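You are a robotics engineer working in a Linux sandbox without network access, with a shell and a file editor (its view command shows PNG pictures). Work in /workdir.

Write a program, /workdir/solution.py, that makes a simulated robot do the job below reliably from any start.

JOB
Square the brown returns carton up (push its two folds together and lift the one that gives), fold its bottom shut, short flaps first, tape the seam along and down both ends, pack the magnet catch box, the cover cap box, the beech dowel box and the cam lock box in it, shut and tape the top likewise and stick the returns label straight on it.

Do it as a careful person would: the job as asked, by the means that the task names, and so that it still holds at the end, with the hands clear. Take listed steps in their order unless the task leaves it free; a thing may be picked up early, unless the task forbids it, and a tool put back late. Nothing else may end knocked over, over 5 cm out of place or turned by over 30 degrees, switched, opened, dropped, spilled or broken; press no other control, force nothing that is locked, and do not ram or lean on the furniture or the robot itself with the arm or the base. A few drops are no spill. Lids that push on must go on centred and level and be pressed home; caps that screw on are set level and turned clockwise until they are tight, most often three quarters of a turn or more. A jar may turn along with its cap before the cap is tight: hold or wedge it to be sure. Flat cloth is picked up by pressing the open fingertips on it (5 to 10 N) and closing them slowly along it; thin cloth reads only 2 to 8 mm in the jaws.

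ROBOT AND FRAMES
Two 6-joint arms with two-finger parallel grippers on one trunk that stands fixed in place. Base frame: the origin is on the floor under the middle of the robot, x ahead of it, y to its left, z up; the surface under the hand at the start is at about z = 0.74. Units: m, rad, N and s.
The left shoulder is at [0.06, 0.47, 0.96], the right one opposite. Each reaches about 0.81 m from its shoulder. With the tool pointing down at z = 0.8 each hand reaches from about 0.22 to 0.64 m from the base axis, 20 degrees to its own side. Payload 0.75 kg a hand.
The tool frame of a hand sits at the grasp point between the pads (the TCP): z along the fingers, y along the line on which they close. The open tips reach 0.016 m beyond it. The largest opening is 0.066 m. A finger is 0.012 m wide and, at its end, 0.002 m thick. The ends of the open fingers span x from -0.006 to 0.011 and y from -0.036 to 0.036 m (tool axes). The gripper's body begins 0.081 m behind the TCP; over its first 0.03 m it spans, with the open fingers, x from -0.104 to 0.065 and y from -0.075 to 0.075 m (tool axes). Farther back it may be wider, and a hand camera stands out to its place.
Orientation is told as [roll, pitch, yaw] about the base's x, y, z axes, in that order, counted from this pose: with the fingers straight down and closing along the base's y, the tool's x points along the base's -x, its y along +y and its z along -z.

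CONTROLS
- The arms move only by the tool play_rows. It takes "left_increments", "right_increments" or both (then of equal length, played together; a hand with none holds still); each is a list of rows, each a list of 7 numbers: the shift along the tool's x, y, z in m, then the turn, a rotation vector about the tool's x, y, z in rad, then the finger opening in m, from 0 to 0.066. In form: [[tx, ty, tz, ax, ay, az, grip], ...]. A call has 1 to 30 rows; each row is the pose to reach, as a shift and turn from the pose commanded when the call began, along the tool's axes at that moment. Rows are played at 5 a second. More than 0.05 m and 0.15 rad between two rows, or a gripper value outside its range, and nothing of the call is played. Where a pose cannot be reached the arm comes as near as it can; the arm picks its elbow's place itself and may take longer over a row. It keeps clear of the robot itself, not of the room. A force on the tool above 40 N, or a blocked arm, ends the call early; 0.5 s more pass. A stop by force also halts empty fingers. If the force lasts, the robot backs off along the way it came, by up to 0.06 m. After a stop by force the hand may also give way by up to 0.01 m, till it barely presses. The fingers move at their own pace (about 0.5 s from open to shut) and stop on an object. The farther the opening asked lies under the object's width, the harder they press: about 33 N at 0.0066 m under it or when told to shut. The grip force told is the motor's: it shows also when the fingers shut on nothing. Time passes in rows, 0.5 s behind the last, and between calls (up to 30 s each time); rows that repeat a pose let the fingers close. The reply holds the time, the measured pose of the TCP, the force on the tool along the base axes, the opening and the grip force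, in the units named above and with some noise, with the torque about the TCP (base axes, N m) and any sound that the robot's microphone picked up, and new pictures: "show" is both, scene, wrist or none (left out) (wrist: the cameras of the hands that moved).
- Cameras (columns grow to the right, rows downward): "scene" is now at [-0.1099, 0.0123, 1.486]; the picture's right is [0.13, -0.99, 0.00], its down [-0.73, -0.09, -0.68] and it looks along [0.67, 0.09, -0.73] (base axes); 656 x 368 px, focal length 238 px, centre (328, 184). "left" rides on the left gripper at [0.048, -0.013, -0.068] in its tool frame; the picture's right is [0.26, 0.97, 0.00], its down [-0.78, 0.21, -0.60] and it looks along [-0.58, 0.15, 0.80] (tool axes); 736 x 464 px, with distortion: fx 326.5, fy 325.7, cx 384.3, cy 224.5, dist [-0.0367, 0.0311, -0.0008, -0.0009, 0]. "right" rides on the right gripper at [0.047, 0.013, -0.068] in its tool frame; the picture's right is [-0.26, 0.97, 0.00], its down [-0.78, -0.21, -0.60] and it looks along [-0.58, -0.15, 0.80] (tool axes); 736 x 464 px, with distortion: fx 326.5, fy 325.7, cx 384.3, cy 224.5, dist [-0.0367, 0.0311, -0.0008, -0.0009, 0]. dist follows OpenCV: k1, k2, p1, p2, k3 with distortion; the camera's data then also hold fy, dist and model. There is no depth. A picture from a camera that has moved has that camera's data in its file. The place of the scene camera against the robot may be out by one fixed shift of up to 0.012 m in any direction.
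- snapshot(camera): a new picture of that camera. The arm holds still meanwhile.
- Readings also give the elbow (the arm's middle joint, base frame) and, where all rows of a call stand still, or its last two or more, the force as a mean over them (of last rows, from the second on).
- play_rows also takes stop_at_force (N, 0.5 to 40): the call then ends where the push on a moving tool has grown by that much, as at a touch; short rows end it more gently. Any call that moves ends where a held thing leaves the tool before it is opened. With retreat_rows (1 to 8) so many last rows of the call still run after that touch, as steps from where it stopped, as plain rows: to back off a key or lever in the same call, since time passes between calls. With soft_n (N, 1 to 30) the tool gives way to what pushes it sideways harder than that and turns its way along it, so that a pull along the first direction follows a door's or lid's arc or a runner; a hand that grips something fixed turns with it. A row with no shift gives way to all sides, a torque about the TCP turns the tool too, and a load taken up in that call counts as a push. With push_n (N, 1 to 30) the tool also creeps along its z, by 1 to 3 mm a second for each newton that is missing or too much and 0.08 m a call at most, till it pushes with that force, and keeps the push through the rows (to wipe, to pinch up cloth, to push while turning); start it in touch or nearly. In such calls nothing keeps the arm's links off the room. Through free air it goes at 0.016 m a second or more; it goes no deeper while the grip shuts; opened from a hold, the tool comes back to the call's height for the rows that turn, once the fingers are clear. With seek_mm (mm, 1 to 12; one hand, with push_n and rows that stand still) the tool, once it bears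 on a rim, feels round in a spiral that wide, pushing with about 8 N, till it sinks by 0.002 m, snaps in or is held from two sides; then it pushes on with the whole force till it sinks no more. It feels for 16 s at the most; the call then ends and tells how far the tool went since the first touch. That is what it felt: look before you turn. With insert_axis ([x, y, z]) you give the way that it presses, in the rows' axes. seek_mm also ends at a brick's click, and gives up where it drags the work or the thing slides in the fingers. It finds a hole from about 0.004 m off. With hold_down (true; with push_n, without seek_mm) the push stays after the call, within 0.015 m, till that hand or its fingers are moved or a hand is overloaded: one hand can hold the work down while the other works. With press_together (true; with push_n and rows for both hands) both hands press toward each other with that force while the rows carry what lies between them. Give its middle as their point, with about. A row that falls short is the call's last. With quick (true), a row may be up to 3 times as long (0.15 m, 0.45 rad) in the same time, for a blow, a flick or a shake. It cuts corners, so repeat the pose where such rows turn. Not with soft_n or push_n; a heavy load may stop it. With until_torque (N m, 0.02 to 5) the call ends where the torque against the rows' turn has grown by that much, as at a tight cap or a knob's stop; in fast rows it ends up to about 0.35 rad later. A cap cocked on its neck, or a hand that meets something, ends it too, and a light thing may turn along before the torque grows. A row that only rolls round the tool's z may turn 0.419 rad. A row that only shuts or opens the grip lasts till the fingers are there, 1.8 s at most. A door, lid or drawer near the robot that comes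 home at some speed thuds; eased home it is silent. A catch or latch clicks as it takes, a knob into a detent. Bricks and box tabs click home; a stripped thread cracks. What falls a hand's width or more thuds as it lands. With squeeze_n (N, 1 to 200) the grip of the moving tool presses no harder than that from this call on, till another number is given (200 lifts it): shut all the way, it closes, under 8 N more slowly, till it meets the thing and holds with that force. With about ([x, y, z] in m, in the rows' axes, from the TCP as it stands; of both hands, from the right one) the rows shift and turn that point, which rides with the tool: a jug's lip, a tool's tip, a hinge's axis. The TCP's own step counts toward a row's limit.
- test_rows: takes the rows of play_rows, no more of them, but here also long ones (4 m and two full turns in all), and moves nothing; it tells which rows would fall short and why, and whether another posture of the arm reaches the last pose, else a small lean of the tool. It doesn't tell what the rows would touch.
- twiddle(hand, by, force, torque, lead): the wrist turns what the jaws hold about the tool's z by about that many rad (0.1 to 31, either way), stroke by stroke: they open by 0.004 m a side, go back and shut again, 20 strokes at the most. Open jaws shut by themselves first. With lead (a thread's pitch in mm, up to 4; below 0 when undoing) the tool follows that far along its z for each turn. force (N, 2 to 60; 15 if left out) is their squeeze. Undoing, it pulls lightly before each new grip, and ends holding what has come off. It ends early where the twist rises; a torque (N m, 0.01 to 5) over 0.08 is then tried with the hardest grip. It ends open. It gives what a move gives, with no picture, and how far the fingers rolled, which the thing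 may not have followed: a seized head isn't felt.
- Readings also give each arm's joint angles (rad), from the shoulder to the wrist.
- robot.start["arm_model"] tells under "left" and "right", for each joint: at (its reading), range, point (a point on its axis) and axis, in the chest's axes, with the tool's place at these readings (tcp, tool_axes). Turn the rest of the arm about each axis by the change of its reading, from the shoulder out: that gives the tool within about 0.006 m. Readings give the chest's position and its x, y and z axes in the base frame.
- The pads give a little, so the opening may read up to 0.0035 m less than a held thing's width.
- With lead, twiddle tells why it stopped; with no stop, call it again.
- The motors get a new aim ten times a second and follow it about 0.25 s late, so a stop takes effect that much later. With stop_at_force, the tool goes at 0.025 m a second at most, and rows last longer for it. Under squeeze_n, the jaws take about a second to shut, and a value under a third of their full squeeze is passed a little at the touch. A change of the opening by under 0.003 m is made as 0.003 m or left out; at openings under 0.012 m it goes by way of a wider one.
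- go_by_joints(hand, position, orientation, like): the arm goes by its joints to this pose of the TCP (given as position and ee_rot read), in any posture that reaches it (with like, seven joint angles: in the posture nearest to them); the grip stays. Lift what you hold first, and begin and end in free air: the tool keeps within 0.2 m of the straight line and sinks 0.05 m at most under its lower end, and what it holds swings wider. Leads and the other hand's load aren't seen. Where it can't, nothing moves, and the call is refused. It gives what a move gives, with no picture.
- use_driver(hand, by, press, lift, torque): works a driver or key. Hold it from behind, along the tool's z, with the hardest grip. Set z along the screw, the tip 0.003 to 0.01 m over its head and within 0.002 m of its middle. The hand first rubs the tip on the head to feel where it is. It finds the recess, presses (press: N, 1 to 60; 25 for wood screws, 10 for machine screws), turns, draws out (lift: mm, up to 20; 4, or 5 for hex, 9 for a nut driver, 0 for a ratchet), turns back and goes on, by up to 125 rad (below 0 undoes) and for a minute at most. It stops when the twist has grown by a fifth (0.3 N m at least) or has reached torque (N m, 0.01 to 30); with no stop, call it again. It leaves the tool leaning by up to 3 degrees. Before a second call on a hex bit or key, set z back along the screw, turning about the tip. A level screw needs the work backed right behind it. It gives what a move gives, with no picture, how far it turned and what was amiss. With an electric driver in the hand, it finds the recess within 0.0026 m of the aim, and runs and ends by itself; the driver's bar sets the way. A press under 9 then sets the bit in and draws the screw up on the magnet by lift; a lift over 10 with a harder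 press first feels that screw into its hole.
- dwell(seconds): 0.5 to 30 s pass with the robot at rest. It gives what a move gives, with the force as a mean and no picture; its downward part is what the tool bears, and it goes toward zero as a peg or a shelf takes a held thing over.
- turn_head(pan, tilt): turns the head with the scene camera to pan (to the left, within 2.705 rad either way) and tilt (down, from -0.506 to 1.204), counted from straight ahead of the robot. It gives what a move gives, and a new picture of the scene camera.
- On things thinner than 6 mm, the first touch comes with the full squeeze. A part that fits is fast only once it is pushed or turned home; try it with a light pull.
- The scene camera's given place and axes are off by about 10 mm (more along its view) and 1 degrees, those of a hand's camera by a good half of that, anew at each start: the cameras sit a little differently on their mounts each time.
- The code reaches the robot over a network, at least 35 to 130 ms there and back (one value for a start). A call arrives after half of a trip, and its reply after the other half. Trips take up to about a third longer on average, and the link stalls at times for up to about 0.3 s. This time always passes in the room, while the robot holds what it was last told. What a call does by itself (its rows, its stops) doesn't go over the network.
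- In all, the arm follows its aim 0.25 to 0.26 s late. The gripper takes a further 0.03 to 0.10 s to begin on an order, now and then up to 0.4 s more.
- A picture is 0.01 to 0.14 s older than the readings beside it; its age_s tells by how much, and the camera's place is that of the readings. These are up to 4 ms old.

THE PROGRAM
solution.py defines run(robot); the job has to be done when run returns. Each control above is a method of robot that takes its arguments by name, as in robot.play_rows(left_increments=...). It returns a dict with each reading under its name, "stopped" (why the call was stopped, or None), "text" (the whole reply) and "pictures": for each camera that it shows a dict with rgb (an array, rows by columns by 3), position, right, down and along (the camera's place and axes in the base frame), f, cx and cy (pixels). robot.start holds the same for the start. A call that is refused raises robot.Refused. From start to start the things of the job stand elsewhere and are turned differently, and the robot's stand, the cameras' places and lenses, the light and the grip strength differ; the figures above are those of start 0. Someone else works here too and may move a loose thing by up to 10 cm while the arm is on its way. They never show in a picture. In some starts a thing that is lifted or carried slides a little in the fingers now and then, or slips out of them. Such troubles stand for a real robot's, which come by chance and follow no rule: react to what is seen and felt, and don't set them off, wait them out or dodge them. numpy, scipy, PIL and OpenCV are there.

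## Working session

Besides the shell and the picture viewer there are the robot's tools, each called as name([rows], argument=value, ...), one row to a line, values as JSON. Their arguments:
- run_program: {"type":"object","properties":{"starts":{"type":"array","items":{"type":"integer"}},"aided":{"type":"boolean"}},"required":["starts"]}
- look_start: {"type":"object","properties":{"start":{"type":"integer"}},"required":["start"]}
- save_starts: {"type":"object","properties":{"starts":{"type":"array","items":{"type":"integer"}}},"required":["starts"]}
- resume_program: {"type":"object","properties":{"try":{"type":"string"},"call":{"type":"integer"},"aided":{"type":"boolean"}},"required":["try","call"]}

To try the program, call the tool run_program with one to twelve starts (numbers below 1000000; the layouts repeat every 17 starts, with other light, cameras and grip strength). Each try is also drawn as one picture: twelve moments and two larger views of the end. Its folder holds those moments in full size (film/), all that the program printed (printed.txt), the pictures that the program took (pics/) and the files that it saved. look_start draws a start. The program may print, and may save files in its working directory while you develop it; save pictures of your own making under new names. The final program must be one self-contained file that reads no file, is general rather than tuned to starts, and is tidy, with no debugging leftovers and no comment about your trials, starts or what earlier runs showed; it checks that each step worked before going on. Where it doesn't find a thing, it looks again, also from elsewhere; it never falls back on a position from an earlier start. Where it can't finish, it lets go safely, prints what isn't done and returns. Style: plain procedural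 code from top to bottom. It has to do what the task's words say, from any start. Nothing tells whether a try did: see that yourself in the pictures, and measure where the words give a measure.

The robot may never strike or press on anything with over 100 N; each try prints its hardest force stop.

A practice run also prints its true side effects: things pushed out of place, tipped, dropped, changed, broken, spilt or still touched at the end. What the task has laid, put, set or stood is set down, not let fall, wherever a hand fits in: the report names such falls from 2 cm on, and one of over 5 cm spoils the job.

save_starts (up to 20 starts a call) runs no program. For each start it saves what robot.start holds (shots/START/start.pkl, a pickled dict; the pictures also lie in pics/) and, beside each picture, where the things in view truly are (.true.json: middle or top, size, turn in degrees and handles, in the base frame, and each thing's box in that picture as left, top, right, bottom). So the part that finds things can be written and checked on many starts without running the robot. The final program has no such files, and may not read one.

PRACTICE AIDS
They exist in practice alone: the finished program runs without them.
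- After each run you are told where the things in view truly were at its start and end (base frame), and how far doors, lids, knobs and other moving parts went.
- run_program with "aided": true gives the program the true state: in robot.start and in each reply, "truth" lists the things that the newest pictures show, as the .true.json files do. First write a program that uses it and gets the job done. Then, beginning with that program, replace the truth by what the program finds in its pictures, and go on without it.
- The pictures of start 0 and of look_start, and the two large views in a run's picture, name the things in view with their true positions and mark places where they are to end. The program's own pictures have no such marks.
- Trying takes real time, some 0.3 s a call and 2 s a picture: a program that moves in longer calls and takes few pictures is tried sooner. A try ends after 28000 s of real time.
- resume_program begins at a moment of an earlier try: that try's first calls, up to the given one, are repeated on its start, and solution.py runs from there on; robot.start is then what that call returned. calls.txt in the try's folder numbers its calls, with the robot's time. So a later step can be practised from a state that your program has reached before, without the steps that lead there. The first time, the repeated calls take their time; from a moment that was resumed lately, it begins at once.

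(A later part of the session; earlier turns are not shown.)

```bash
cd /workdir; dev/sm 082 130
```

```text
## 082_start102: open_top call 326 t=663 real 1062
 open_top: TROUBLE the left arm finds no free way
 open_top: TROUBLE the left arm finds no free way
 open_top: TROUBLE the left arm finds no free way
 open_top: TROUBLE the left arm finds no free way
 open_top:FAILED <run_path>.Trouble: the left arm finds no free way ['line 2395, in make_ready', 'line 1429, in slide_carton', 'li
## 082_start104: tape_shut2 call 736 t=1383 real 1863
 tape_shut: TROUBLE the tape is not cut
 tape_shut: TROUBLE the tape is not cut
 tape_shut2: TROUBLE the tape is cut too early
 tape_shut2: TROUBLE the tape is cut too early
 tape_shut2: TROUBLE the tape is cut too early
 tape_shut2: TROUBLE the tape is cut too early
 tape_shut2:FAILED <run_path>.Trouble: the tape is cut too early ['line 2679, in dev_run', 'line 2567, in persist', 'line 2495, in
## 082_start106: tape_shut2 call 569 t=1107 real 1582
 fold_shut2: TROUBLE the carton has been moved
 tape_shut2: TROUBLE the tape is cut too early
 tape_shut2: TROUBLE the tape is cut too early
 tape_shut2: TROUBLE the tape is cut too early
 tape_shut2: TROUBLE the tape is cut too early
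 tape_shut2:FAILED <run_path>.Trouble: the tape is cut too early ['line 2679, in dev_run', 'line 2567, in persist', 'line 2495, in
## 082_start107: square_up call 75 t=156 real 192
 square_up: TROUBLE stopped in row 1 (right hand): the force on the tool passed its limit at 40 N
 square_up: TROUBLE stopped in row 1 (right hand): the force on the tool passed its limit at 40 N
 square_up: TROUBLE stopped in row 1 (right hand): the force on the tool passed its limit at 46 N
 square_up: TROUBLE stopped in row 1 (right hand): the force on the tool passed its limit at 40 N
 square_up:FAILED <run_path>.Trouble: stopped in row 1 (right hand): the force on the tool passed its limit at 40 N
## 082_start108: tape_shut2 call 607 t=1139 real 1500
 fold_shut2: TROUBLE the carton has been moved
 fold_shut2: TROUBLE the carton has been moved
 tape_shut2: TROUBLE the tape is cut too early
 tape_shut2: TROUBLE the tape is cut too early
 tape_shut2: TROUBLE the tape is cut too early
 tape_shut2: TROUBLE the tape is cut too early
 tape_shut2:FAILED <run_path>.Trouble: the tape is cut too early ['line 2679, in dev_run', 'line 2567, in persist', 'line 2495, in
## 082_start109: tape_shut2 call 558 t=1026 real 1448
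 tape_shut2: TROUBLE the tape is cut too early
 tape_shut2: TROUBLE the tape is cut too early
 tape_shut2: TROUBLE the tape is cut too early
 tape_shut2: TROUBLE the tape is cut too early
 tape_shut2:FAILED <run_path>.Trouble: the tape is cut too early ['line 2679, in dev_run', 'line 2567, in persist', 'line 2495, in
## 082_start110: pack_boxes call 387 t=808 real 1266
 pack_boxes: TROUBLE the left arm finds no way into the carton
 pack_boxes: TROUBLE the left arm finds no way into the carton
 pack_boxes: TROUBLE the left arm finds no way into the carton
 pack_boxes: LOST stopped in row 3 (left hand): the held thing left the tool; the commanded pose is now the measured one
 pack_boxes: TROUBLE the left arm finds no way into the carton
 pack_boxes:FAILED <run_path>.Trouble: the left arm finds no way into the carton ['line 2679, in dev_run', 'line 2567, in persist'
## 082_start111: tape_shut2 call 582 t=1082 real 1515
 open_top: TROUBLE the carton has been moved
 pack_boxes: LOST stopped in row 3 (left hand): the held thing left the tool; the commanded pose is now the measured one
 tape_shut2: TROUBLE the tape is cut too early
 tape_shut2: TROUBLE the tape is cut too early
 tape_shut2: TROUBLE the tape is cut too early
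 tape_shut2: TROUBLE the tape is cut too early
 tape_shut2:FAILED <run_path>.Trouble: the tape is cut too early ['line 2679, in dev_run', 'line 2567, in persist', 'line 2495, in
## 082_start113: square_up call 73 t=147 real 179
 square_up: TROUBLE there is no room to open the carton
 square_up: TROUBLE there is no room to open the carton
 square_up: TROUBLE there is no room to open the carton
 square_up: TROUBLE there is no room to open the carton
 square_up:FAILED <run_path>.Trouble: there is no room to open the carton ['line 2679, in dev_run', 'line 2567, in persist', 'line
## 082_start114: open_top call 372 t=750 real 1205
 open_top: TROUBLE the left arm finds no free way
 open_top: TROUBLE the left arm finds no free way
 open_top: TROUBLE the left arm finds no free way
 open_top: TROUBLE the left arm finds no free way
 open_top:FAILED <run_path>.Trouble: the left arm finds no free way ['line 2395, in make_ready', 'line 1429, in slide_carton', 'li
## 082_start117: tape_shut2 call 559 t=1045 real 1506
 tape_shut2: TROUBLE the tape gun is stuck
 tape_shut2: TROUBLE the tape gun is stuck
 tape_shut2: TROUBLE the tape gun is stuck
 tape_shut2: TROUBLE the tape gun is stuck
 tape_shut2:FAILED <run_path>.Trouble: the tape gun is stuck ['line 2679, in dev_run', 'line 2567, in persist', 'line 2495, in tap
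## 082_start118: tape_shut2 call 605 t=1116 real 1533
 look_round: TROUBLE a box is not to be seen
 look_round: TROUBLE a box is not to be seen
 fold_shut2: TROUBLE something holds the right arm back
 tape_shut2: TROUBLE the tape is cut too early
 tape_shut2: TROUBLE the tape is cut too early
 tape_shut2: TROUBLE the tape is cut too early
 tape_shut2: TROUBLE the tape is cut too early
 tape_shut2:FAILED <run_path>.Trouble: the tape is cut too early ['line 2567, in persist', 'line 2495, in tape_shut', 'line 1860, 
```

```bash
cd /workdir && awk '/== tape_shut2 call/,/TROUBLE/' runs/082_start109/log.txt | grep -v "^    [0-9]* [lr] p" | cut -c1-130 | head -50
```

```text
== tape_shut2 call 558 t=1026 real 1448
   ready tape the carton 0.58
  v129s_tape_shut2 t=1034 K[0.382 -0.054 0.792] x[-0.72 0.70 0.00] z[0.00 -0.00 1.00] phi=88.4 bt=53 fb=90 ft=52 lb=90 lt=92 rt=93
    carton r0 (0.381 -0.050 135.6) skew -1.4 flaps [52 51 90 90] share 0.99 ERR [-0.5 3.7] -0.2 skew -1.6
  v130s_tape_shut2 t=1038 K[0.381 -0.053 0.792] x[-0.71 0.70 -0.00] z[0.00 0.00 1.00] phi=88.4 bt=89 fb=90 ft=90 lb=90 lt=92 rb=90
    carton r0 (0.381 -0.050 135.4) skew -1.6 flaps [90 90 90 90] share 0.96 ERR [-0.4 3.2] -0.1 skew -1.6
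  v131r_tape_shut2 t=1045 
    gun [7.1 -4.3 0.6 -5.0 -1.6 -44.3] 0.82
  v132r_tape_shut2 t=1052 
    gun [0.6 0.5 0.6 -0.1 37.0 -10.7] 0.64
   in hand 0.64 1 [1 1 1 -0 37 -11] w21.6
   taping 0.68 turned 2
    route 3 -0.003 [0.026 0.03 ]
  v133r_tape_shut2 t=1068 
    gun [0.1 0.0 -0.1 -0.1 2.1 -3.5] 0.48
   in hand 0.48 1 [1 1 1 -0 39 -14] w21.6
   taping 0.69 turned 2
  R [-126 -48] o [0 0] off [-1 0 -2] p0.0 a0.0 w21.6 T-0.01 0
  R [-121 -48] o [0 0] off [9 2 -1] p0.0 a-0.0 w21.6 T0.33 0
    !! None heard: rip
  R [-121 -48] o [6 0] off [3 1 -0] p0.0 a-0.5 w21.6 T0.38 1
  R [-121 -48] o [10 0] off [3 -0 2] p0.0 a-0.8 w21.8 T0.40 1
  R [-121 -48] o [14 0] off [3 -1 2] p0.0 a-0.7 w22.4 T0.41 1
  R [-121 -48] o [18 0] off [2 -1 3] p0.0 a-0.6 w22.6 T0.43 1
  R [-121 -48] o [21 0] off [2 -0 3] p0.0 a-0.4 w22.8 T0.48 1
  R [-121 -48] o [23 0] off [2 -0 3] p0.0 a-0.4 w23.0 T0.48 1
  R [-121 -48] o [25 0] off [3 1 2] p0.0 a-0.3 w23.2 T0.50 1
  R [-121 -48] o [27 0] off [1 -0 3] p0.0 a-0.5 w23.2 T0.47 1
  R [-121 -48] o [29 0] off [1 1 2] p0.0 a-0.5 w23.4 T0.49 1
    !! None heard: snap, rip
  R [-121 -34] o [29 0] off [2 1 -0] p1.0 a-0.7 w23.4 T0.53 2
   TROUBLE the tape is cut too early
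```

```bash
cd /workdir; wc -l src/*.py; cat src/g_tape.py
```

```text
   407 src/a_core.py
   267 src/b_see.py
   200 src/c_room.py
   178 src/d_find.py
   124 src/dev_tools.py
   379 src/e_fold.py
   100 src/f_flaps.py
   335 src/g_tape.py
   291 src/h_pack.py
   175 src/i_label.py
   256 src/j_job.py
  2712 total


# ---------------------------------------------------------------- taping

# The gun's frame lies amid its roller, with x along the handle toward the nose and y toward the blade and the roll.
ROLLER = 0.012
GUN_PARTS = [((-0.165, -0.012, -0.029), (0.012, 0.118, 0.029)), ((-0.298, 0.022, -0.029), (-0.165, 0.049, 0.02))]
GUN_MASS, GUN_MIDDLE, GUN_HANDLE = 0.24, vec(-0.1, 0.05, 0), vec(-0.182, 0.0354, 0)
GUN_ROLL = vec(-0.1074, 0.0624, 0)
GUN_BODIES = cylinder(GUN_ROLL, 0.054, 0.027), rounded_box((-0.298, 0.024, -0.019), (-0.165, 0.0468, 0.019), 0.008)
GUN_GRIP = fingers(GUN_HANDLE - 0.008 * Z, 0, -3, 180)
ON_END, ON_TOP, DOWN_END = END + ROLLER, TOP + ROLLER, -0.048

# The roller's place along and above the seam, and how far the nose is swung forward from straight down.
GUN_WAY = [(-0.145, 0.04, 10), (-0.14, DOWN_END, 15), (-ON_END, DOWN_END, 15), (-ON_END, 0, 10), (-0.11, 0.02, 18),
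           (-0.045, ON_TOP, 12), (0, ON_TOP, -10), (0.07, ON_TOP, -10), (0.095, ON_TOP, -42), (0.13, ON_TOP, -57),
           (ON_END, DOWN_END, -57), (ON_END, DOWN_END, -30), (0.143, -0.035, -28), (0.143, 0.04, -15)]


def spot_gun(view, centre, half):
    """Likely poses of the gun, to a centimetre, by its red hub and handle and its orange roll."""
    red, green, blue = np.moveaxis(np.log(cv2.GaussianBlur(view.rgb, (0, 0), 0.7) + 12), -1, 0)
    scarlet, orange = (red - green > 0.4) & (green - blue < 0.25), (red - blue > 0.6) & (green - blue > 0.25)
    parts = [(scarlet, lambda u, v: np.hypot(u, v) < 0.028), (orange, lambda u, v: abs(np.hypot(u, v) - 0.046) < 0.006),
             (scarlet, lambda u, v: within((0.055, 0.009))(u + 0.125, v + 0.027))]
    found = spot(view, parts, centre, half, TABLE + 0.052, 0.004, range(-180, 180, 4), 2)
    log("    gun spot", [round(float(f[0]), 2) for f in found])  #D
    return [raised(roll, -0.023) @ pose(-GUN_ROLL) for score, roll in found if score > 0.68]


def fit_gun(view, gun, sizes, reach):
    """Fits the outlines of the gun's roll and handle. Gives the share that fits, and the gun's pose."""
    image, handle = warmth(view), gun @ pose(GUN_HANDLE)
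    for search in (reach, reach / 3):
        segments = [each for body in GUN_BODIES for each in silhouette(view, handle, body - GUN_HANDLE)]
        handle, share = fit_rigid(view, image, handle, segments, sizes, search, 15)
    log("    gun", fmt(twist_of(inverse(gun @ pose(GUN_HANDLE)) @ handle), 1000), "%.2f" % share)  #D
    return share, handle @ pose(-GUN_HANDLE)


def sight_gun(view, gun, least=0.55):
    """The pose of the gun as it lies on the table, or None."""
    share, gun = fit_gun(view, gun, (0.01, 0.01, 0.002, 0.003, 0.003, 0.08), 0.01)
    return gun if share > least else None


def gun_at(x, z, nose, top=None, hold=None):
    """The tool's pose with the roller at a place over the seam, and the gun's nose swung forward from straight down."""
    top, hold = (rim(), JOB.hold) if top is None else (top, hold)
    return top @ pose((x, 0, z), np.column_stack([-Z, -X, Y])) @ spin(Z, -nose) @ hold


def plan_taping(top, hold=GUN_GRIP):
    way, gun = [gun_at(*each, top, hold) for each in GUN_WAY], inverse(hold)
    score, posture = merit(RIGHT, way, obstacles("carton", "gun"), load=(GUN_MASS, put(gun, GUN_MIDDLE)))
    room = distance(np.concatenate([put(T @ gun, GUN_BODIES[0]) for T in way[:3]]), things("carton", "gun"))
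    return min(score, room / 0.01), posture


def plan_end_hold(top):
    """The left hand's open fingers on both long flaps, at the end where the tape stops."""
    return best_plan(LEFT, [[top @ fingers((0.085, 0, z), 180, 6, roll) for z in (0.075, 0.004)]
                            for roll in (180, 170, 190, 162, 198)], obstacles("carton"))


def plan_side_hold(top):
    """The left hand's fingers on the far long flap, out of the gun's way."""
    return best_plan(LEFT, [[top @ fingers((0.05, -0.057, z), heading, 27, 180) for z in (0.045, 0.005)]
                            for heading in (110, 100, 120)], obstacles("carton"))


def hold_down(plan_for, force):
    LEFT.grip = OPEN
    for _ in range(3):
        score, plan, posture = plan_for(rim())
        if score <= 0:
            raise Trouble("the left arm finds no way to hold the carton down")
        swing(LEFT, plan[0], posture)
        if see_carton() < 0.006:
            break
    move(LEFT, plan[1], speed=0.04)
    move(LEFT, *[plan[1]] * 3, push=-force * Z)


def let_up():
    move(LEFT, *[LEFT.goal] * 2, push=0 * Z)
    move(LEFT, raised(LEFT.goal, 0.04), speed=0.05)


def plan_gun_grip(gun):
    """The way down to the handle. The wrist cannot roll quite half round, which a slight cant makes up for."""
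    grips = [gun @ pose(GUN_HANDLE) @ spin(X, cant) @ spin(Z, twist) @ pose(-GUN_HANDLE) @ GUN_GRIP
             for twist in (0, 2, -2, 4, -4, 8, -8) for cant in (0, 2, -2, 3.5, -3.5)]
    for grip in grips:
        room, posture = best_posture(RIGHT, [raised(grip, z) for z in (0.06, 0.03, 0)])
        if room > 0.04:
            return grip, posture
    raise Trouble("the right arm finds no way to the tape gun's handle")


def carry_gun(hold):
    """Notes the tool's pose in the frame of the gun that it holds."""
    JOB.hold, gun = hold, inverse(hold)
    RIGHT.holds, RIGHT.point, RIGHT.load = "gun", gun[:3, 3], (GUN_MASS, put(gun, GUN_MIDDLE))
    RIGHT.held = put(gun, np.concatenate([corners(low, high, 3) for low, high in GUN_PARTS]))


def note_gun(gun):
    JOB.gun, JOB.blocks["gun"] = gun, [block(gun, low, high) for low, high in GUN_PARTS]


def find_gun():
    note_gun(find(RIGHT, "tape gun", spot_gun, sight_gun, GUN_MIDDLE - 0.04 * X, JOB.gun))


def see_gun_in_hand(pivots=(0, 7, -7, 14, 21, 28)):
    """Finds how the gun has settled between the fingers. It may slide, pivot, or pry them apart, but hardly twists."""
    view = look(RIGHT)
    tool = view.camera @ inverse(eye_in_tool(RIGHT))
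    if not 0.017 < RIGHT.width < 0.028:
        raise Lost("the tape gun is not between the fingers")
    found, handle = [], tool @ inverse(JOB.hold) @ pose(GUN_HANDLE)
    for pivot, pry in [(pivot, pry) for pivot in pivots for pry in (0, 7, -7)]:
        guess = handle @ spin(Y, pivot) @ spin(Z, pry) @ pose(-GUN_HANDLE)
        found.append(fit_gun(view, guess, (0.004, 0.0006, 0.002, 0.0004, 0.06, 0.04), 0.007))
        if found[0][0] > 0.48:
            break
    share, gun = max(found, key=lambda each: each[0] + 0.04 * (each is found[0]))
    log("   in hand %.2f" % share, len(found), fmt(twist_of(inverse(tool @ inverse(GUN_GRIP) @ pose(GUN_HANDLE)) @ gun @ pose(GUN_HANDLE)), 1000, 0), "w%.1f" % (1000 * RIGHT.width))  #D
    if share > 0.3:
        JOB.gun_width = RIGHT.width
        carry_gun(inverse(gun) @ tool)


def lift_gun():
    grip, posture = plan_gun_grip(JOB.gun)
    RIGHT.grip, hold = 0.05, inverse(JOB.gun) @ grip
    swing(RIGHT, raised(grip, 0.06), posture)
    JOB.gun = close_in(RIGHT, JOB.gun, hold, lambda view, gun: sight_gun(view, gun, 0.45), [raised(hold, 0.06)])
    set_grip(RIGHT, 0.0, squeeze_n=200)
    del JOB.blocks["gun"]
    JOB.gun_width = RIGHT.width
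    carry_gun(GUN_GRIP)
    move(RIGHT, raised(RIGHT.goal, 0.02), speed=0.03)
    move(RIGHT, raised(RIGHT.goal, 0.04), speed=0.08)
    see_gun_in_hand()


def put_gun_back():
    """Lays the gun down where it was taken from."""
    grip, posture = plan_gun_grip(JOB.gun)
    grip = grip @ inverse(GUN_GRIP) @ JOB.hold
    swing(RIGHT, raised(grip, 0.06), posture_near(RIGHT, raised(grip, 0.06), posture))
    move(RIGHT, raised(grip, 0.03), grip, speed=0.04)
    empty_hand(RIGHT)
    move(RIGHT, grip)
    set_grip(RIGHT, 0.05)
    move(RIGHT, raised(grip, 0.07))
    note_gun(JOB.gun)
    park(RIGHT)


def bring_gun():
    """Brings the gun to the first end of the seam. Where it slips, or turns far in the fingers, it is taken anew."""
    def held_well():
        turned = math.degrees(np.linalg.norm(twist_of(inverse(GUN_GRIP) @ JOB.hold)[3:]))
        log("   taping %.2f turned %.0f" % (plan_taping(rim(), JOB.hold)[0], turned))  #D
        return turned < 8 + 4 * attempt and plan_taping(rim(), JOB.hold)[0] > 0

    for attempt in range(6):
        try:
            lift_gun()
            if held_well():
                swing(RIGHT, gun_at(*GUN_WAY[0]), plan_taping(rim(), JOB.hold)[1])
                see_gun_in_hand()
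                if held_well():
                    return move(RIGHT, gun_at(*GUN_WAY[0]), gun_at(*GUN_WAY[1]), speed=0.06)
            put_gun_back()
        except Lost as why:
            log("   LOST", why)  #D
            empty_hand(RIGHT)
            find_gun()
    raise Trouble("the tape gun cannot be brought to the seam")


def heard(sound):
    """Whether the sound has been heard since the last time of asking."""
    was, JOB.heard = sound in JOB.heard, JOB.heard.replace(sound, "")
    return was


def wrist_torque():
    """The torque with which the right wrist's last joint is held back. It tells how hard the roller presses."""
    return STIFFNESS[5] * (postures_as_read(RIGHT, RIGHT.sent) - RIGHT.q)[5]


def roll_to(x, z, nose, press, ahead, slack):
    """Rolls on to a place, pressing on the carton, and pulling the harder the more the roller trails.

    Gives how far off that place the roller ends.
    """
    tape, top = JOB.tape, rim()
    goal = vec(x, 0, z) + tape.offset
    for _ in range(5):
        push = top[:3, :3] @ (press + tape.pull * ahead + tape.aside * Y)
        try:
            move(RIGHT, gun_at(goal[0], goal[2], nose), push=push, speed=0.04)
        except Trouble as why:
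            tape.stops += 1
            if tape.stops > 2 or isinstance(why, Lost):
                raise
        off = put(inverse(top) @ RIGHT.pose, RIGHT.point) - goal
        log("  R", fmt((goal - tape.offset)[::2], 1000, 0), "o", fmt(tape.offset[::2], 1000, 0), "off", fmt(off, 1000, 0), "p%.1f a%.1f" % (tape.pull, tape.aside), "w%.1f" % (RIGHT.width * 1000), "T%.2f" % wrist_torque(), JOB.heard.count("rip"))  #D
        if heard("snap"):
            raise Trouble("the tape is cut too early")
        tape.pull = np.clip(tape.pull - 300 * (off @ ahead), -2, 8)
        tape.aside = np.clip(tape.aside - 250 * off[1], -5, 5)
        if off @ ahead > -slack:
            return off
    raise Trouble("the tape gun is stuck")


def anchor_tape():
    """Presses the tape's end on the first end wall, and rolls up until the tape is heard to come off the roll.

    The gun gives between the fingers, so the hand goes on until the wrist feels the press.
    """
    tape = JOB.tape
    for force, torque in ((4.5, 0.54), (5.5, 0.62), (6.5, 0.7)):
        tape.pull, tape.offset = 0.0, np.zeros(3)
        roll_to(-ON_END - 0.005, DOWN_END, 15, 0 * X, -Z, 0.004)
        heard("rip")
        while tape.offset[0] < 0.03:
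            tape.pull = 0.0
            roll_to(-ON_END, DOWN_END, 15, force * X, Z, 1.0)
            if wrist_torque() > torque:
                break
            tape.offset[0] += np.clip((torque - wrist_torque()) / 35, 0.002, 0.008)
        tape.pull = 1.0
        for z in (-0.034, -0.018):
            tape.offset[0] -= 0.002
            roll_to(-ON_END, z, 14, force * X, Z, 0.008)
        if heard("rip"):
            return
        tape.offset[0] = 0.0
        roll_to(-ON_END - 0.005, -0.018, 15, 0 * X, Z, 1.0)
        mind_gun_seat()
    raise Trouble("the tape does not stick to the carton")


def mind_gun_seat():
    """Looks at the gun anew where pressing has turned it, which shows in the fingers' opening."""
    peek("seat", RIGHT)  #D
    if abs(RIGHT.width - JOB.gun_width) > 0.0005:
        see_gun_in_hand(pivots=[0])
        JOB.tape.offset = np.zeros(3)


def roll_along_top(x, nose, force):
    """Rolls on along the top, and learns its height on the way."""
    JOB.tape.offset[2] += 0.7 * roll_to(x, ON_TOP, nose, -force * Z, X, 0.008)[2]


def tape_onto_top():
    tape = JOB.tape
    tape.offset[0] = min(tape.offset[0], 0.008)
    roll_to(-ON_END, -0.002, 10, 4 * X, Z, 0.003)
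    roll_to(0.002 - ON_END, 0.010, 15, 3.5 * X, Z, 0.003)
    roll_to(0.008 - ON_END, ON_TOP + 0.006, 18, 2.5 * X, Z, 0.002)
    tape.pull, tape.offset = 2.0, tape.offset / 2
    roll_to(-0.097, ON_TOP + 0.008, 15, 0 * Z, X, 0.005)
    mind_gun_seat()
    for x in (-0.092, -0.07, -0.045):
        roll_along_top(x, 12, 5)


def tape_along_and_down():
    """The roller goes round the second edge without pressing, which would tip the carton."""
    tape = JOB.tape
    tape.pull, tape.offset = 0.5, np.zeros(3)
    roll_along_top(-0.04, -10, 3)
    mind_gun_seat()
    for x in (-0.02, 0.01, 0.04, 0.07):
        roll_along_top(x, -10, 6)
        if x > 0 and see_carton() > 0.025:
            raise Trouble("the tape gun drags the carton along")
    mind_gun_seat()
    for x, nose, force in ((0.092, -20, 5), (0.098, -42, 4), (0.105, -48, 3)):
        roll_to(x, ON_TOP, nose, -force * Z, X, 0.008)
    tape.offset = np.zeros(3)
    roll_to(0.117, ON_TOP + 0.002, -55, 0 * Z, X, 0.004)
    roll_to(ON_END + 0.009, ON_TOP, -57, 0 * Z, X, 0.004)
    tape.pull = 0.3
    roll_to(ON_END + 0.009, 0.0, -57, 0 * Z, -Z, 0.004)
    roll_to(ON_END + 0.007, -0.012, -57, 0 * Z, -Z, 0.004)
    for z in (-0.014, -0.03, DOWN_END):
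        tape.offset[0] += 0.7 * roll_to(ON_END, z, -57, -3.2 * X, -Z, 0.006)[0]


def cut_tape():
    """Swings the blade into the tape, and takes the gun away."""
    for nose in (-50, -44, -38, -32, -26, -20, -14):
        move(RIGHT, gun_at(ON_END + JOB.tape.offset[0], DOWN_END, nose), speed=0.04)
        log("  cut", nose, "w%.1f" % (RIGHT.width * 1000), "T%.2f" % wrist_torque())  #D
        if heard("snap"):
            for stop in np.r_[np.linspace((ON_END + 0.02, DOWN_END, nose), GUN_WAY[-2], 3), np.linspace(*GUN_WAY[-2:], 4)[1:]]:
                move(RIGHT, gun_at(*stop), push=0 * Z, speed=0.06)
            return
    raise Trouble("the tape is not cut")


def tape_seam():
    """Holds the long flaps shut, and runs the tape up one end, along the seam and down the other end."""
    JOB.tape, JOB.heard = SimpleNamespace(offset=np.zeros(3), pull=0.0, aside=0.0, stops=0), ""
    sprung = upper_flaps().copy()
    hold_down(plan_end_hold, 10)
    upper_flaps()[:] = 90
    try:
        see_carton()
        bring_gun()
        anchor_tape()
    except Trouble:
        upper_flaps()[:] = sprung
        raise
    tape_onto_top()
    let_up()
    move(LEFT, shift(0.04, 0.1, 0.05) @ LEFT.goal)
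    hold_down(plan_side_hold, 14)
    tape_along_and_down()
    peek("b")  #D
    cut_tape()
    let_up()
    park(LEFT)
    put_gun_back()
    see_carton()
```

```bash
cd /workdir; cat src/a_core.py
```

```text
"""Squares up, packs, tapes and labels the returns carton with two arms.

Poses are 4 x 4 matrices in the base frame; lengths are in metres and angles in degrees, joint angles in radians.
"""
import math
from contextlib import suppress
from types import SimpleNamespace

import cv2
import numpy as np
from scipy.ndimage import map_coordinates
from scipy.optimize import linear_sum_assignment
from scipy.spatial.transform import Rotation

X, Y, Z = np.eye(3)
TABLE = 0.74


class Trouble(Exception):
    """A step could not be done."""


class Lost(Trouble):
    """A thing is not where it was last seen, or has left the fingers."""


# ---------------------------------------------------------------- geometry

def vec(*values):
    return np.array(values, float)


def unit(v):
    return np.asarray(v, float) / np.linalg.norm(v)


def pose(position, axes=np.eye(3)):
    T = np.eye(4)
    T[:3, :3], T[:3, 3] = axes, position
    return T


def shift(x=0.0, y=0.0, z=0.0):
    return pose((x, y, z))


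def spin(axis, degrees):
    return pose((0, 0, 0), cv2.Rodrigues(unit(axis) * math.radians(degrees))[0])


def nudge(twist):
    """The pose of a shift and a rotation vector, given as six numbers."""
    return pose(twist[:3], cv2.Rodrigues(np.array(twist[3:6], float))[0])


def twist_of(T):
    return np.r_[T[:3, 3], Rotation.from_matrix(T[:3, :3]).as_rotvec()]


def inverse(T):
    return pose(-T[:3, :3].T @ T[:3, 3], T[:3, :3].T)


def put(T, points):
    return np.asarray(points, float) @ T[:3, :3].T + T[:3, 3]


def blend(A, B, part):
    return A @ nudge(twist_of(inverse(A) @ B) * part)


def on_table(x, y, yaw):
    return shift(x, y, TABLE) @ spin(Z, yaw)


def yaw_of(T):
    return math.degrees(math.atan2(T[1, 0], T[0, 0]))


def wrap(degrees, period=360.0):
    return (degrees + period / 2) % period - period / 2


def solve(misfit, sizes, tolerance, rounds=1, guess=0.0):
    """The unknowns, of about these sizes, that make the misfits least, and the weights of that finding.

    Misfits well over the tolerance count little.
    """
    x = np.zeros(len(sizes)) + np.divide(guess, sizes)
    for _ in range(rounds):
        here = misfit(x * sizes)
        slope = np.column_stack([(misfit((x + step) * sizes) - here) / 1e-3 for step in 1e-3 * np.eye(len(x))])
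        change = np.zeros(len(x))
        for ease in (4, 2, 1, 1, 1, 1):
            trust = 1 / (1 + ((here + slope @ change) / (ease * tolerance)) ** 2)
            weights = slope.T @ (slope * trust[:, None]) + np.eye(len(x))
            change = -np.linalg.solve(weights, slope.T @ (trust * here) + x)
        x += change
    return x * sizes, weights / np.outer(sizes, sizes)


# ---------------------------------------------------------------- the arms

UPPER_ARM = vec(0.0595, 0.0, 0.3)
FOREARM, HAND, TIP = 0.3, 0.2, 0.016
OPEN = 0.066
JOINT_LOW = vec(-3.054, -1.815, 0.035, -3.054, -1.832, -3.054)
JOINT_HIGH = vec(3.054, 1.221, 3.106, 3.054, 2.199, 3.054)
STIFFNESS = vec(155.0, 115.0, 220.0, 85.0, 85.0, 11.5)
DOWN = spin(Y, 180)
NO_LOAD = (0.0, np.zeros(3))

# Under a greater torque than this the shoulder does not rise from rest.
MOST_BURDEN = 10.9


def new_arm(name, side):
    return SimpleNamespace(name=name, side=side, shoulder=vec(0.06, 0.47 * side, 0.96), error=np.zeros(15),
                           grip=OPEN, push=np.zeros(3), load=NO_LOAD, drag=np.zeros(6), trim=np.zeros(6),
                           holds=None, held=np.zeros((0, 3)), point=np.zeros(3))


LEFT, RIGHT = new_arm("left", 1), new_arm("right", -1)
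ARMS = (LEFT, RIGHT)
JOB = SimpleNamespace(robot=None, blocks={}, heard="", gun=None, label=None, label_laid=False,
                      boxes={}, packed=[], board_home=None)


def chain(arm, q):
    """A point on each joint's axis, the axes, and the tool's pose as the motors would read it at joint angles q."""
    R, p = np.eye(3), arm.shoulder
    points, axes = [], []
    for joint, link in enumerate((0 * Z, UPPER_ARM, FOREARM * Z, 0 * Z, 0 * Z, HAND * Z)):
        axis = Y if joint in (1, 2, 4) else -arm.side * Z
        points.append(p)
        axes.append(R @ axis)
        R = R @ cv2.Rodrigues(axis * q[joint])[0]
        p = p + R @ link
    return np.array(points), np.array(axes), pose(p, R)


def tool_at(arm, q, error=None):
    """Where the tool truly is at readings q. The error holds six joint offsets, a shoulder shift and a camera twist."""
    error = arm.error if error is None else error
    return pose(error[6:9]) @ chain(arm, q + error[:6])[2]


def postures(arm, T):
    """The readings, for both ways of bending the wrist, at which the tool truly has pose T."""
    wrist = T[:3, 3] - HAND * T[:3, 2] - arm.shoulder - arm.error[6:9]
    upper, crook = np.linalg.norm(UPPER_ARM), math.atan2(UPPER_ARM[0], UPPER_ARM[2])
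    cosine = (wrist @ wrist - upper ** 2 - FOREARM ** 2) / (2 * upper * FOREARM)
    if abs(cosine) > 1:
        return []
    waist, bend = math.atan2(wrist[1], wrist[0]), math.acos(cosine)
    lean = (math.atan2(math.hypot(wrist[0], wrist[1]), wrist[2])
            - math.atan2(FOREARM * math.sin(bend), upper + FOREARM * math.cos(bend)))
    M = (cv2.Rodrigues(Z * waist)[0] @ cv2.Rodrigues(Y * (lean + bend))[0]).T @ T[:3, :3]
    found = []
    for way in (1, -1):
        roll, twirl = math.atan2(way * M[1, 2], way * M[0, 2]), math.atan2(way * M[2, 1], -way * M[2, 0])
        pitch = way * math.acos(np.clip(M[2, 2], -1, 1))
        found.append(vec(-arm.side * waist, lean - crook, bend + crook, -arm.side * roll, pitch, -arm.side * twirl)
                     - arm.error[:6])
    return found


def leeway(q):
    """How far the joints are from their limits and the elbow from being stretched."""
    return min(np.min(q - JOINT_LOW), np.min(JOINT_HIGH - q), np.min(q[..., 2]) - 0.35)


def posture_near(arm, T, near):
    found = postures(arm, T)
    return min(found, key=lambda q: np.abs(q - near).sum()) if found else None


def best_posture(arm, poses):
    """The leeway and the first posture of the best way to pass through the poses without flipping the wrist."""
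    best = (-math.inf, None)
    for first in postures(arm, poses[0]):
        q, room = first, leeway(first)
        for T in poses[1:]:
            following = posture_near(arm, T, q)
            if following is None or np.abs(following - q).max() > 2.0:
                room = -math.inf
                break
            q, room = following, min(room, leeway(following))
        if min(room, 0.3) > min(best[0], 0.3):
            best = (room, first)
    return best


def burden(arm, q, load=NO_LOAD):
    """The torque on the shoulder from the weight of the arm and of a load, which is a mass and its place in the hand."""
    (shoulder, _, elbow, wrist, *_), axes, T = chain(arm, q)
    masses = ((0.8, 0.2 * shoulder + 0.8 * elbow), (0.8, 0.4 * elbow + 0.6 * wrist), (0.75, wrist + 0.07 * T[:3, 2]),
              (0.1, put(T, (-0.08, 0, -0.125))), (load[0], put(T, load[1])))
    return 9.8 * np.cross(axes[1], Z) @ sum(mass * (point - shoulder) for mass, point in masses)


def lag(arm, q):
    """By how much the command has to lead readings q against gravity, joint friction and the wanted push."""
    (points, axes, T), weight = chain(arm, q), burden(arm, q)

    def torque(force, point):
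        return np.sum(axes * np.cross(point - points, force), axis=1)

    sag = vec(0, -0.0035 - 0.00275 * weight, -0.0055, 0, 0, 0)
    effort = torque(arm.push, put(T, arm.point)) + torque(9.8 * arm.load[0] * Z, put(T, arm.load[1]))
    friction = vec(0.003, 0.0075 + 0.0017 * abs(weight + effort[1]), 0.0085, 0.004, 0.0045, 0.004)
    return sag + 0.9 * friction * arm.drag + effort / STIFFNESS + arm.trim


def take(reply):
    """Notes the readings of a reply."""
    for arm in ARMS:
        arm.q = np.delete(np.array(reply[arm.name + "_joint angles"], float), 2)
        arm.pose = tool_at(arm, arm.q)
        arm.force = np.array(reply[arm.name + "_force"], float)
        arm.torque = np.array(reply[arm.name + "_torque"], float)  #D
        arm.width = reply[arm.name + "_gripper_width"]
    return reply


def relax(arm):
    """Takes the tool's pose for its goal."""
    arm.trim, arm.drag, arm.push = np.zeros(6), np.zeros(6), np.zeros(3)
    arm.aim, arm.goal = arm.q, arm.pose


def rest_where_it_is(arm):
    """After a stop the robot commands the pose that the arm has."""
    relax(arm)
    arm.sent = chain(arm, arm.q + lag(arm, arm.q))[2]


def commands_for(arm, poses, push):
    """The commanded poses that bring the tool through the poses, while its push changes evenly to the given one."""
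    commands, first_push = [], arm.push
    for count, T in enumerate(poses, 1):
        q = posture_near(arm, T, arm.aim)
        if q is None or leeway(q) < 0 or np.abs(q - arm.aim).max() > 1.0:
            raise Trouble(f"the {arm.name} arm cannot reach {T[:3, 3].round(3)}")
        arm.drag = np.clip(arm.drag + (q - arm.aim) / 0.0015, -1, 1)
        arm.trim = arm.trim * np.exp(-np.abs(q - arm.aim).max() / 0.3)
        arm.push = first_push + (push - first_push) * count / len(poses)
        arm.aim, arm.goal = q, T
        commands.append(chain(arm, q + lag(arm, q))[2])
    return commands


def send(arms, tracks, **options):
    """Plays one list of commanded poses for each arm, with rows put in where a step is too long."""
    rows, last = [], [arm.sent for arm in arms]
    for row in zip(*tracks):
        steps = [twist_of(inverse(A) @ B) for A, B in zip(last, row)]
        parts = max(int(max(np.linalg.norm(s[:3]) / 0.048, np.linalg.norm(s[3:]) / 0.145)) + 1 for s in steps)
        rows += [[blend(A, B, k / parts) for A, B in zip(last, row)] for k in range(1, parts + 1)]
        last = row
    for first in range(0, len(rows), 30):
        batch = rows[first:first + 30]
        increments = {arm.name + "_increments": [[*map(float, twist_of(inverse(arm.sent) @ row[k])), float(arm.grip)]
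                                                 for row in batch] for k, arm in enumerate(arms)}
        try:
            reply = take(JOB.robot.play_rows(**increments, **options))
        except JOB.robot.Refused as why:
            raise Trouble(f"a move is refused: {why}") from why
        for arm, T in zip(arms, batch[-1]):
            arm.sent = T
        JOB.heard += reply["text"].partition("heard:")[2].partition("\n")[0]
        trace(arms, reply)  #D
        if reply["stopped"] or "out of reach" in reply["text"]:
            for arm in arms:
                rest_where_it_is(arm)
            raise (Lost if "left the tool" in reply["text"] else Trouble)(reply["stopped"] or "a pose is out of reach")


def glide(*legs, speed=0.12, **options):
    """Moves the arms together. Each leg is (arm, poses) or (arm, poses, push), with equally many poses."""
    arms = [leg[0] for leg in legs]
    tracks, last = [[] for _ in legs], [arm.goal for arm in arms]
    for row in zip(*(leg[1] for leg in legs)):
        steps = [twist_of(inverse(A) @ B) for A, B in zip(last, row)]
        length = max(max(np.linalg.norm(s[:3]), 0.2 * np.linalg.norm(s[3:])) for s in steps)
        parts = max(1, math.ceil(length / (0.2 * speed) - 0.01))
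        for track, A, B in zip(tracks, last, row):
            track += [blend(A, B, k / parts) for k in range(1, parts + 1)]
        last = row
    pushes = [leg[2] if len(leg) > 2 else leg[0].push for leg in legs]
    send(arms, [commands_for(*each) for each in zip(arms, tracks, pushes)], **options)


def move(arm, *poses, speed=0.12, push=None, **options):
    glide((arm, poses, arm.push if push is None else push), speed=speed, **options)


def set_grip(arm, opening, **options):
    arm.grip = opening
    send([arm], [[arm.sent]], **options)


def miss(arm):
    """From the tool's goal to where it is."""
    return arm.pose[:3, 3] - arm.goal[:3, 3]


def settle(*arms, within=0.002):
    """Trims the commands of arms in free air until their tools are at their goals."""
    for _ in range(3):
        off = [arm for arm in arms if np.linalg.norm(miss(arm)) > within or np.abs(arm.aim - arm.q).max() > 0.012]
        if not off:
            return
        for arm in off:
            wanting = arm.aim - arm.q
            arm.drag = np.where(np.abs(wanting) > 0.0012, np.sign(wanting), arm.drag)
            arm.trim = arm.trim + np.where(np.abs(wanting) > 0.0012, 0.6 * wanting, 0)
        glide(*((arm, [arm.goal]) for arm in off))


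def give_way(arm, way):
    """Moves the tool's goal, along a way, to where the tool is."""
    arm.goal = pose(unit(way) * (miss(arm) @ unit(way))) @ arm.goal


def feel(*legs):
    """Moves each arm, given with a step, on by such steps until something holds it back. That is then its goal.

    Friction alone may keep an arm two steps behind, but does not make the force grow.
    """
    free, least = legs, {arm.name: math.inf for arm, _ in legs}
    for _ in range(16):
        glide(*((arm, [pose(step) @ arm.goal]) for arm, step in free))
        still_free = []
        for arm, step in free:
            behind, force = -miss(arm) @ step / (step @ step), -arm.force @ unit(step)
            least[arm.name] = min(least[arm.name], force)
            if behind < 1.2 or (behind < 3.2 and force < least[arm.name] + 4.5):
                still_free.append((arm, step))
        free = still_free
        if not free:
            for arm, step in legs:
                give_way(arm, step)
            return
    raise Trouble("the fingers feel nothing where they should")


def joint_path(stops, step):
    """Postures by way of the stops. The two roll joints stand still while the wrist is nearly straight."""
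    way = [stops[0]]
    for start, goal in zip(stops, stops[1:]):
        first, last = (np.r_[q[:4], math.copysign(max(abs(q[4]), 0.3), q[4]), q[5]] for q in (start, goal))
        way.append(first)
        if first[4] * last[4] < 0:
            crossing = [first + (last - first) * (first[4] - bend) / (first[4] - last[4])
                        for bend in np.sign(first[4]) * vec(0.3, -0.3)]
            way += [np.where(np.isin(range(6), (3, 5)), np.mean(crossing, axis=0), q) for q in crossing]
        way += [last, goal]
    return np.concatenate([np.linspace(A, B, 2 + int(np.abs(B - A).max() / step))[1:] for A, B in zip(way, way[1:])])


def follow(arm, stops):
    """Goes by way of postures, which may flip the wrist. Waits at each so as not to cut the corner, and ends slowly."""
    arm.trim, arm.push, commands = np.zeros(6), np.zeros(3), []
    for stop in stops:
        commands += commands[-1:]
        path = joint_path([arm.aim, stop], 0.015)
        tools, last = [chain(arm, q)[2] for q in path], chain(arm, arm.aim)[2]
        for k, q in enumerate(path):
            following = min(k + 1, len(path) - 1)
            step = twist_of(inverse(last) @ tools[following])
            pace = max(np.linalg.norm(step[:3]) / 0.045, np.linalg.norm(step[3:]) / 0.135, np.abs(path[following] - arm.aim).max() / 0.18)
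            if following == k or pace > min(1 - 2 * arm.load[0], 0.35 + 2 * np.abs(stops[-1] - q).max()):
                arm.drag = np.clip(arm.drag + (q - arm.aim) / 0.0015, -1, 1)
                arm.aim, last = q, tools[k]
                commands.append(chain(arm, q + lag(arm, q))[2])
    arm.goal = tool_at(arm, arm.aim)
    send([arm], [commands])
    if np.abs(arm.q - arm.aim).max() > 0.25:
        log("    WRONG BRANCH", arm.q.round(2), arm.aim.round(2))  #D
        go_by_joints(arm, arm.aim)
    log("    ARRIVE %.1f" % (1000 * np.linalg.norm(miss(arm)))) if np.linalg.norm(miss(arm)) > 0.008 else None  #D
    if np.linalg.norm(miss(arm)) > 0.02:
        raise Trouble(f"something holds the {arm.name} arm back")


def go_by_joints(arm, q):
    """Lets the robot find its own way to a posture, after which the commanded pose is known exactly."""
    command = chain(arm, q + lag(arm, q))[2]
    angles = Rotation.from_matrix(command[:3, :3] @ DOWN[:3, :3].T).as_euler("xyz")
    try:
        reply = take(JOB.robot.go_by_joints(hand=arm.name, position=command[:3, 3].tolist(), orientation=angles.tolist(),
                                            like=np.insert(q, 2, 0.0).tolist()))
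    except JOB.robot.Refused:
        reply = {"stopped": "refused"}
    arm.aim, arm.goal, arm.sent = q, tool_at(arm, q), command
    if reply["stopped"]:
        rest_where_it_is(arm)
        raise Trouble(f"the {arm.name} arm did not get to {command[:3, 3].round(3)}")


def fingers(tips, heading, lean, roll=0.0):
    """The pose with the fingertips at a place, leaning from straight down toward a heading.

    With no roll the fingers are side by side and the small camera is under them.
    """
    return pose(tips) @ spin(Z, heading) @ spin(Y, -lean) @ DOWN @ spin(Z, roll) @ shift(z=-TIP)
```

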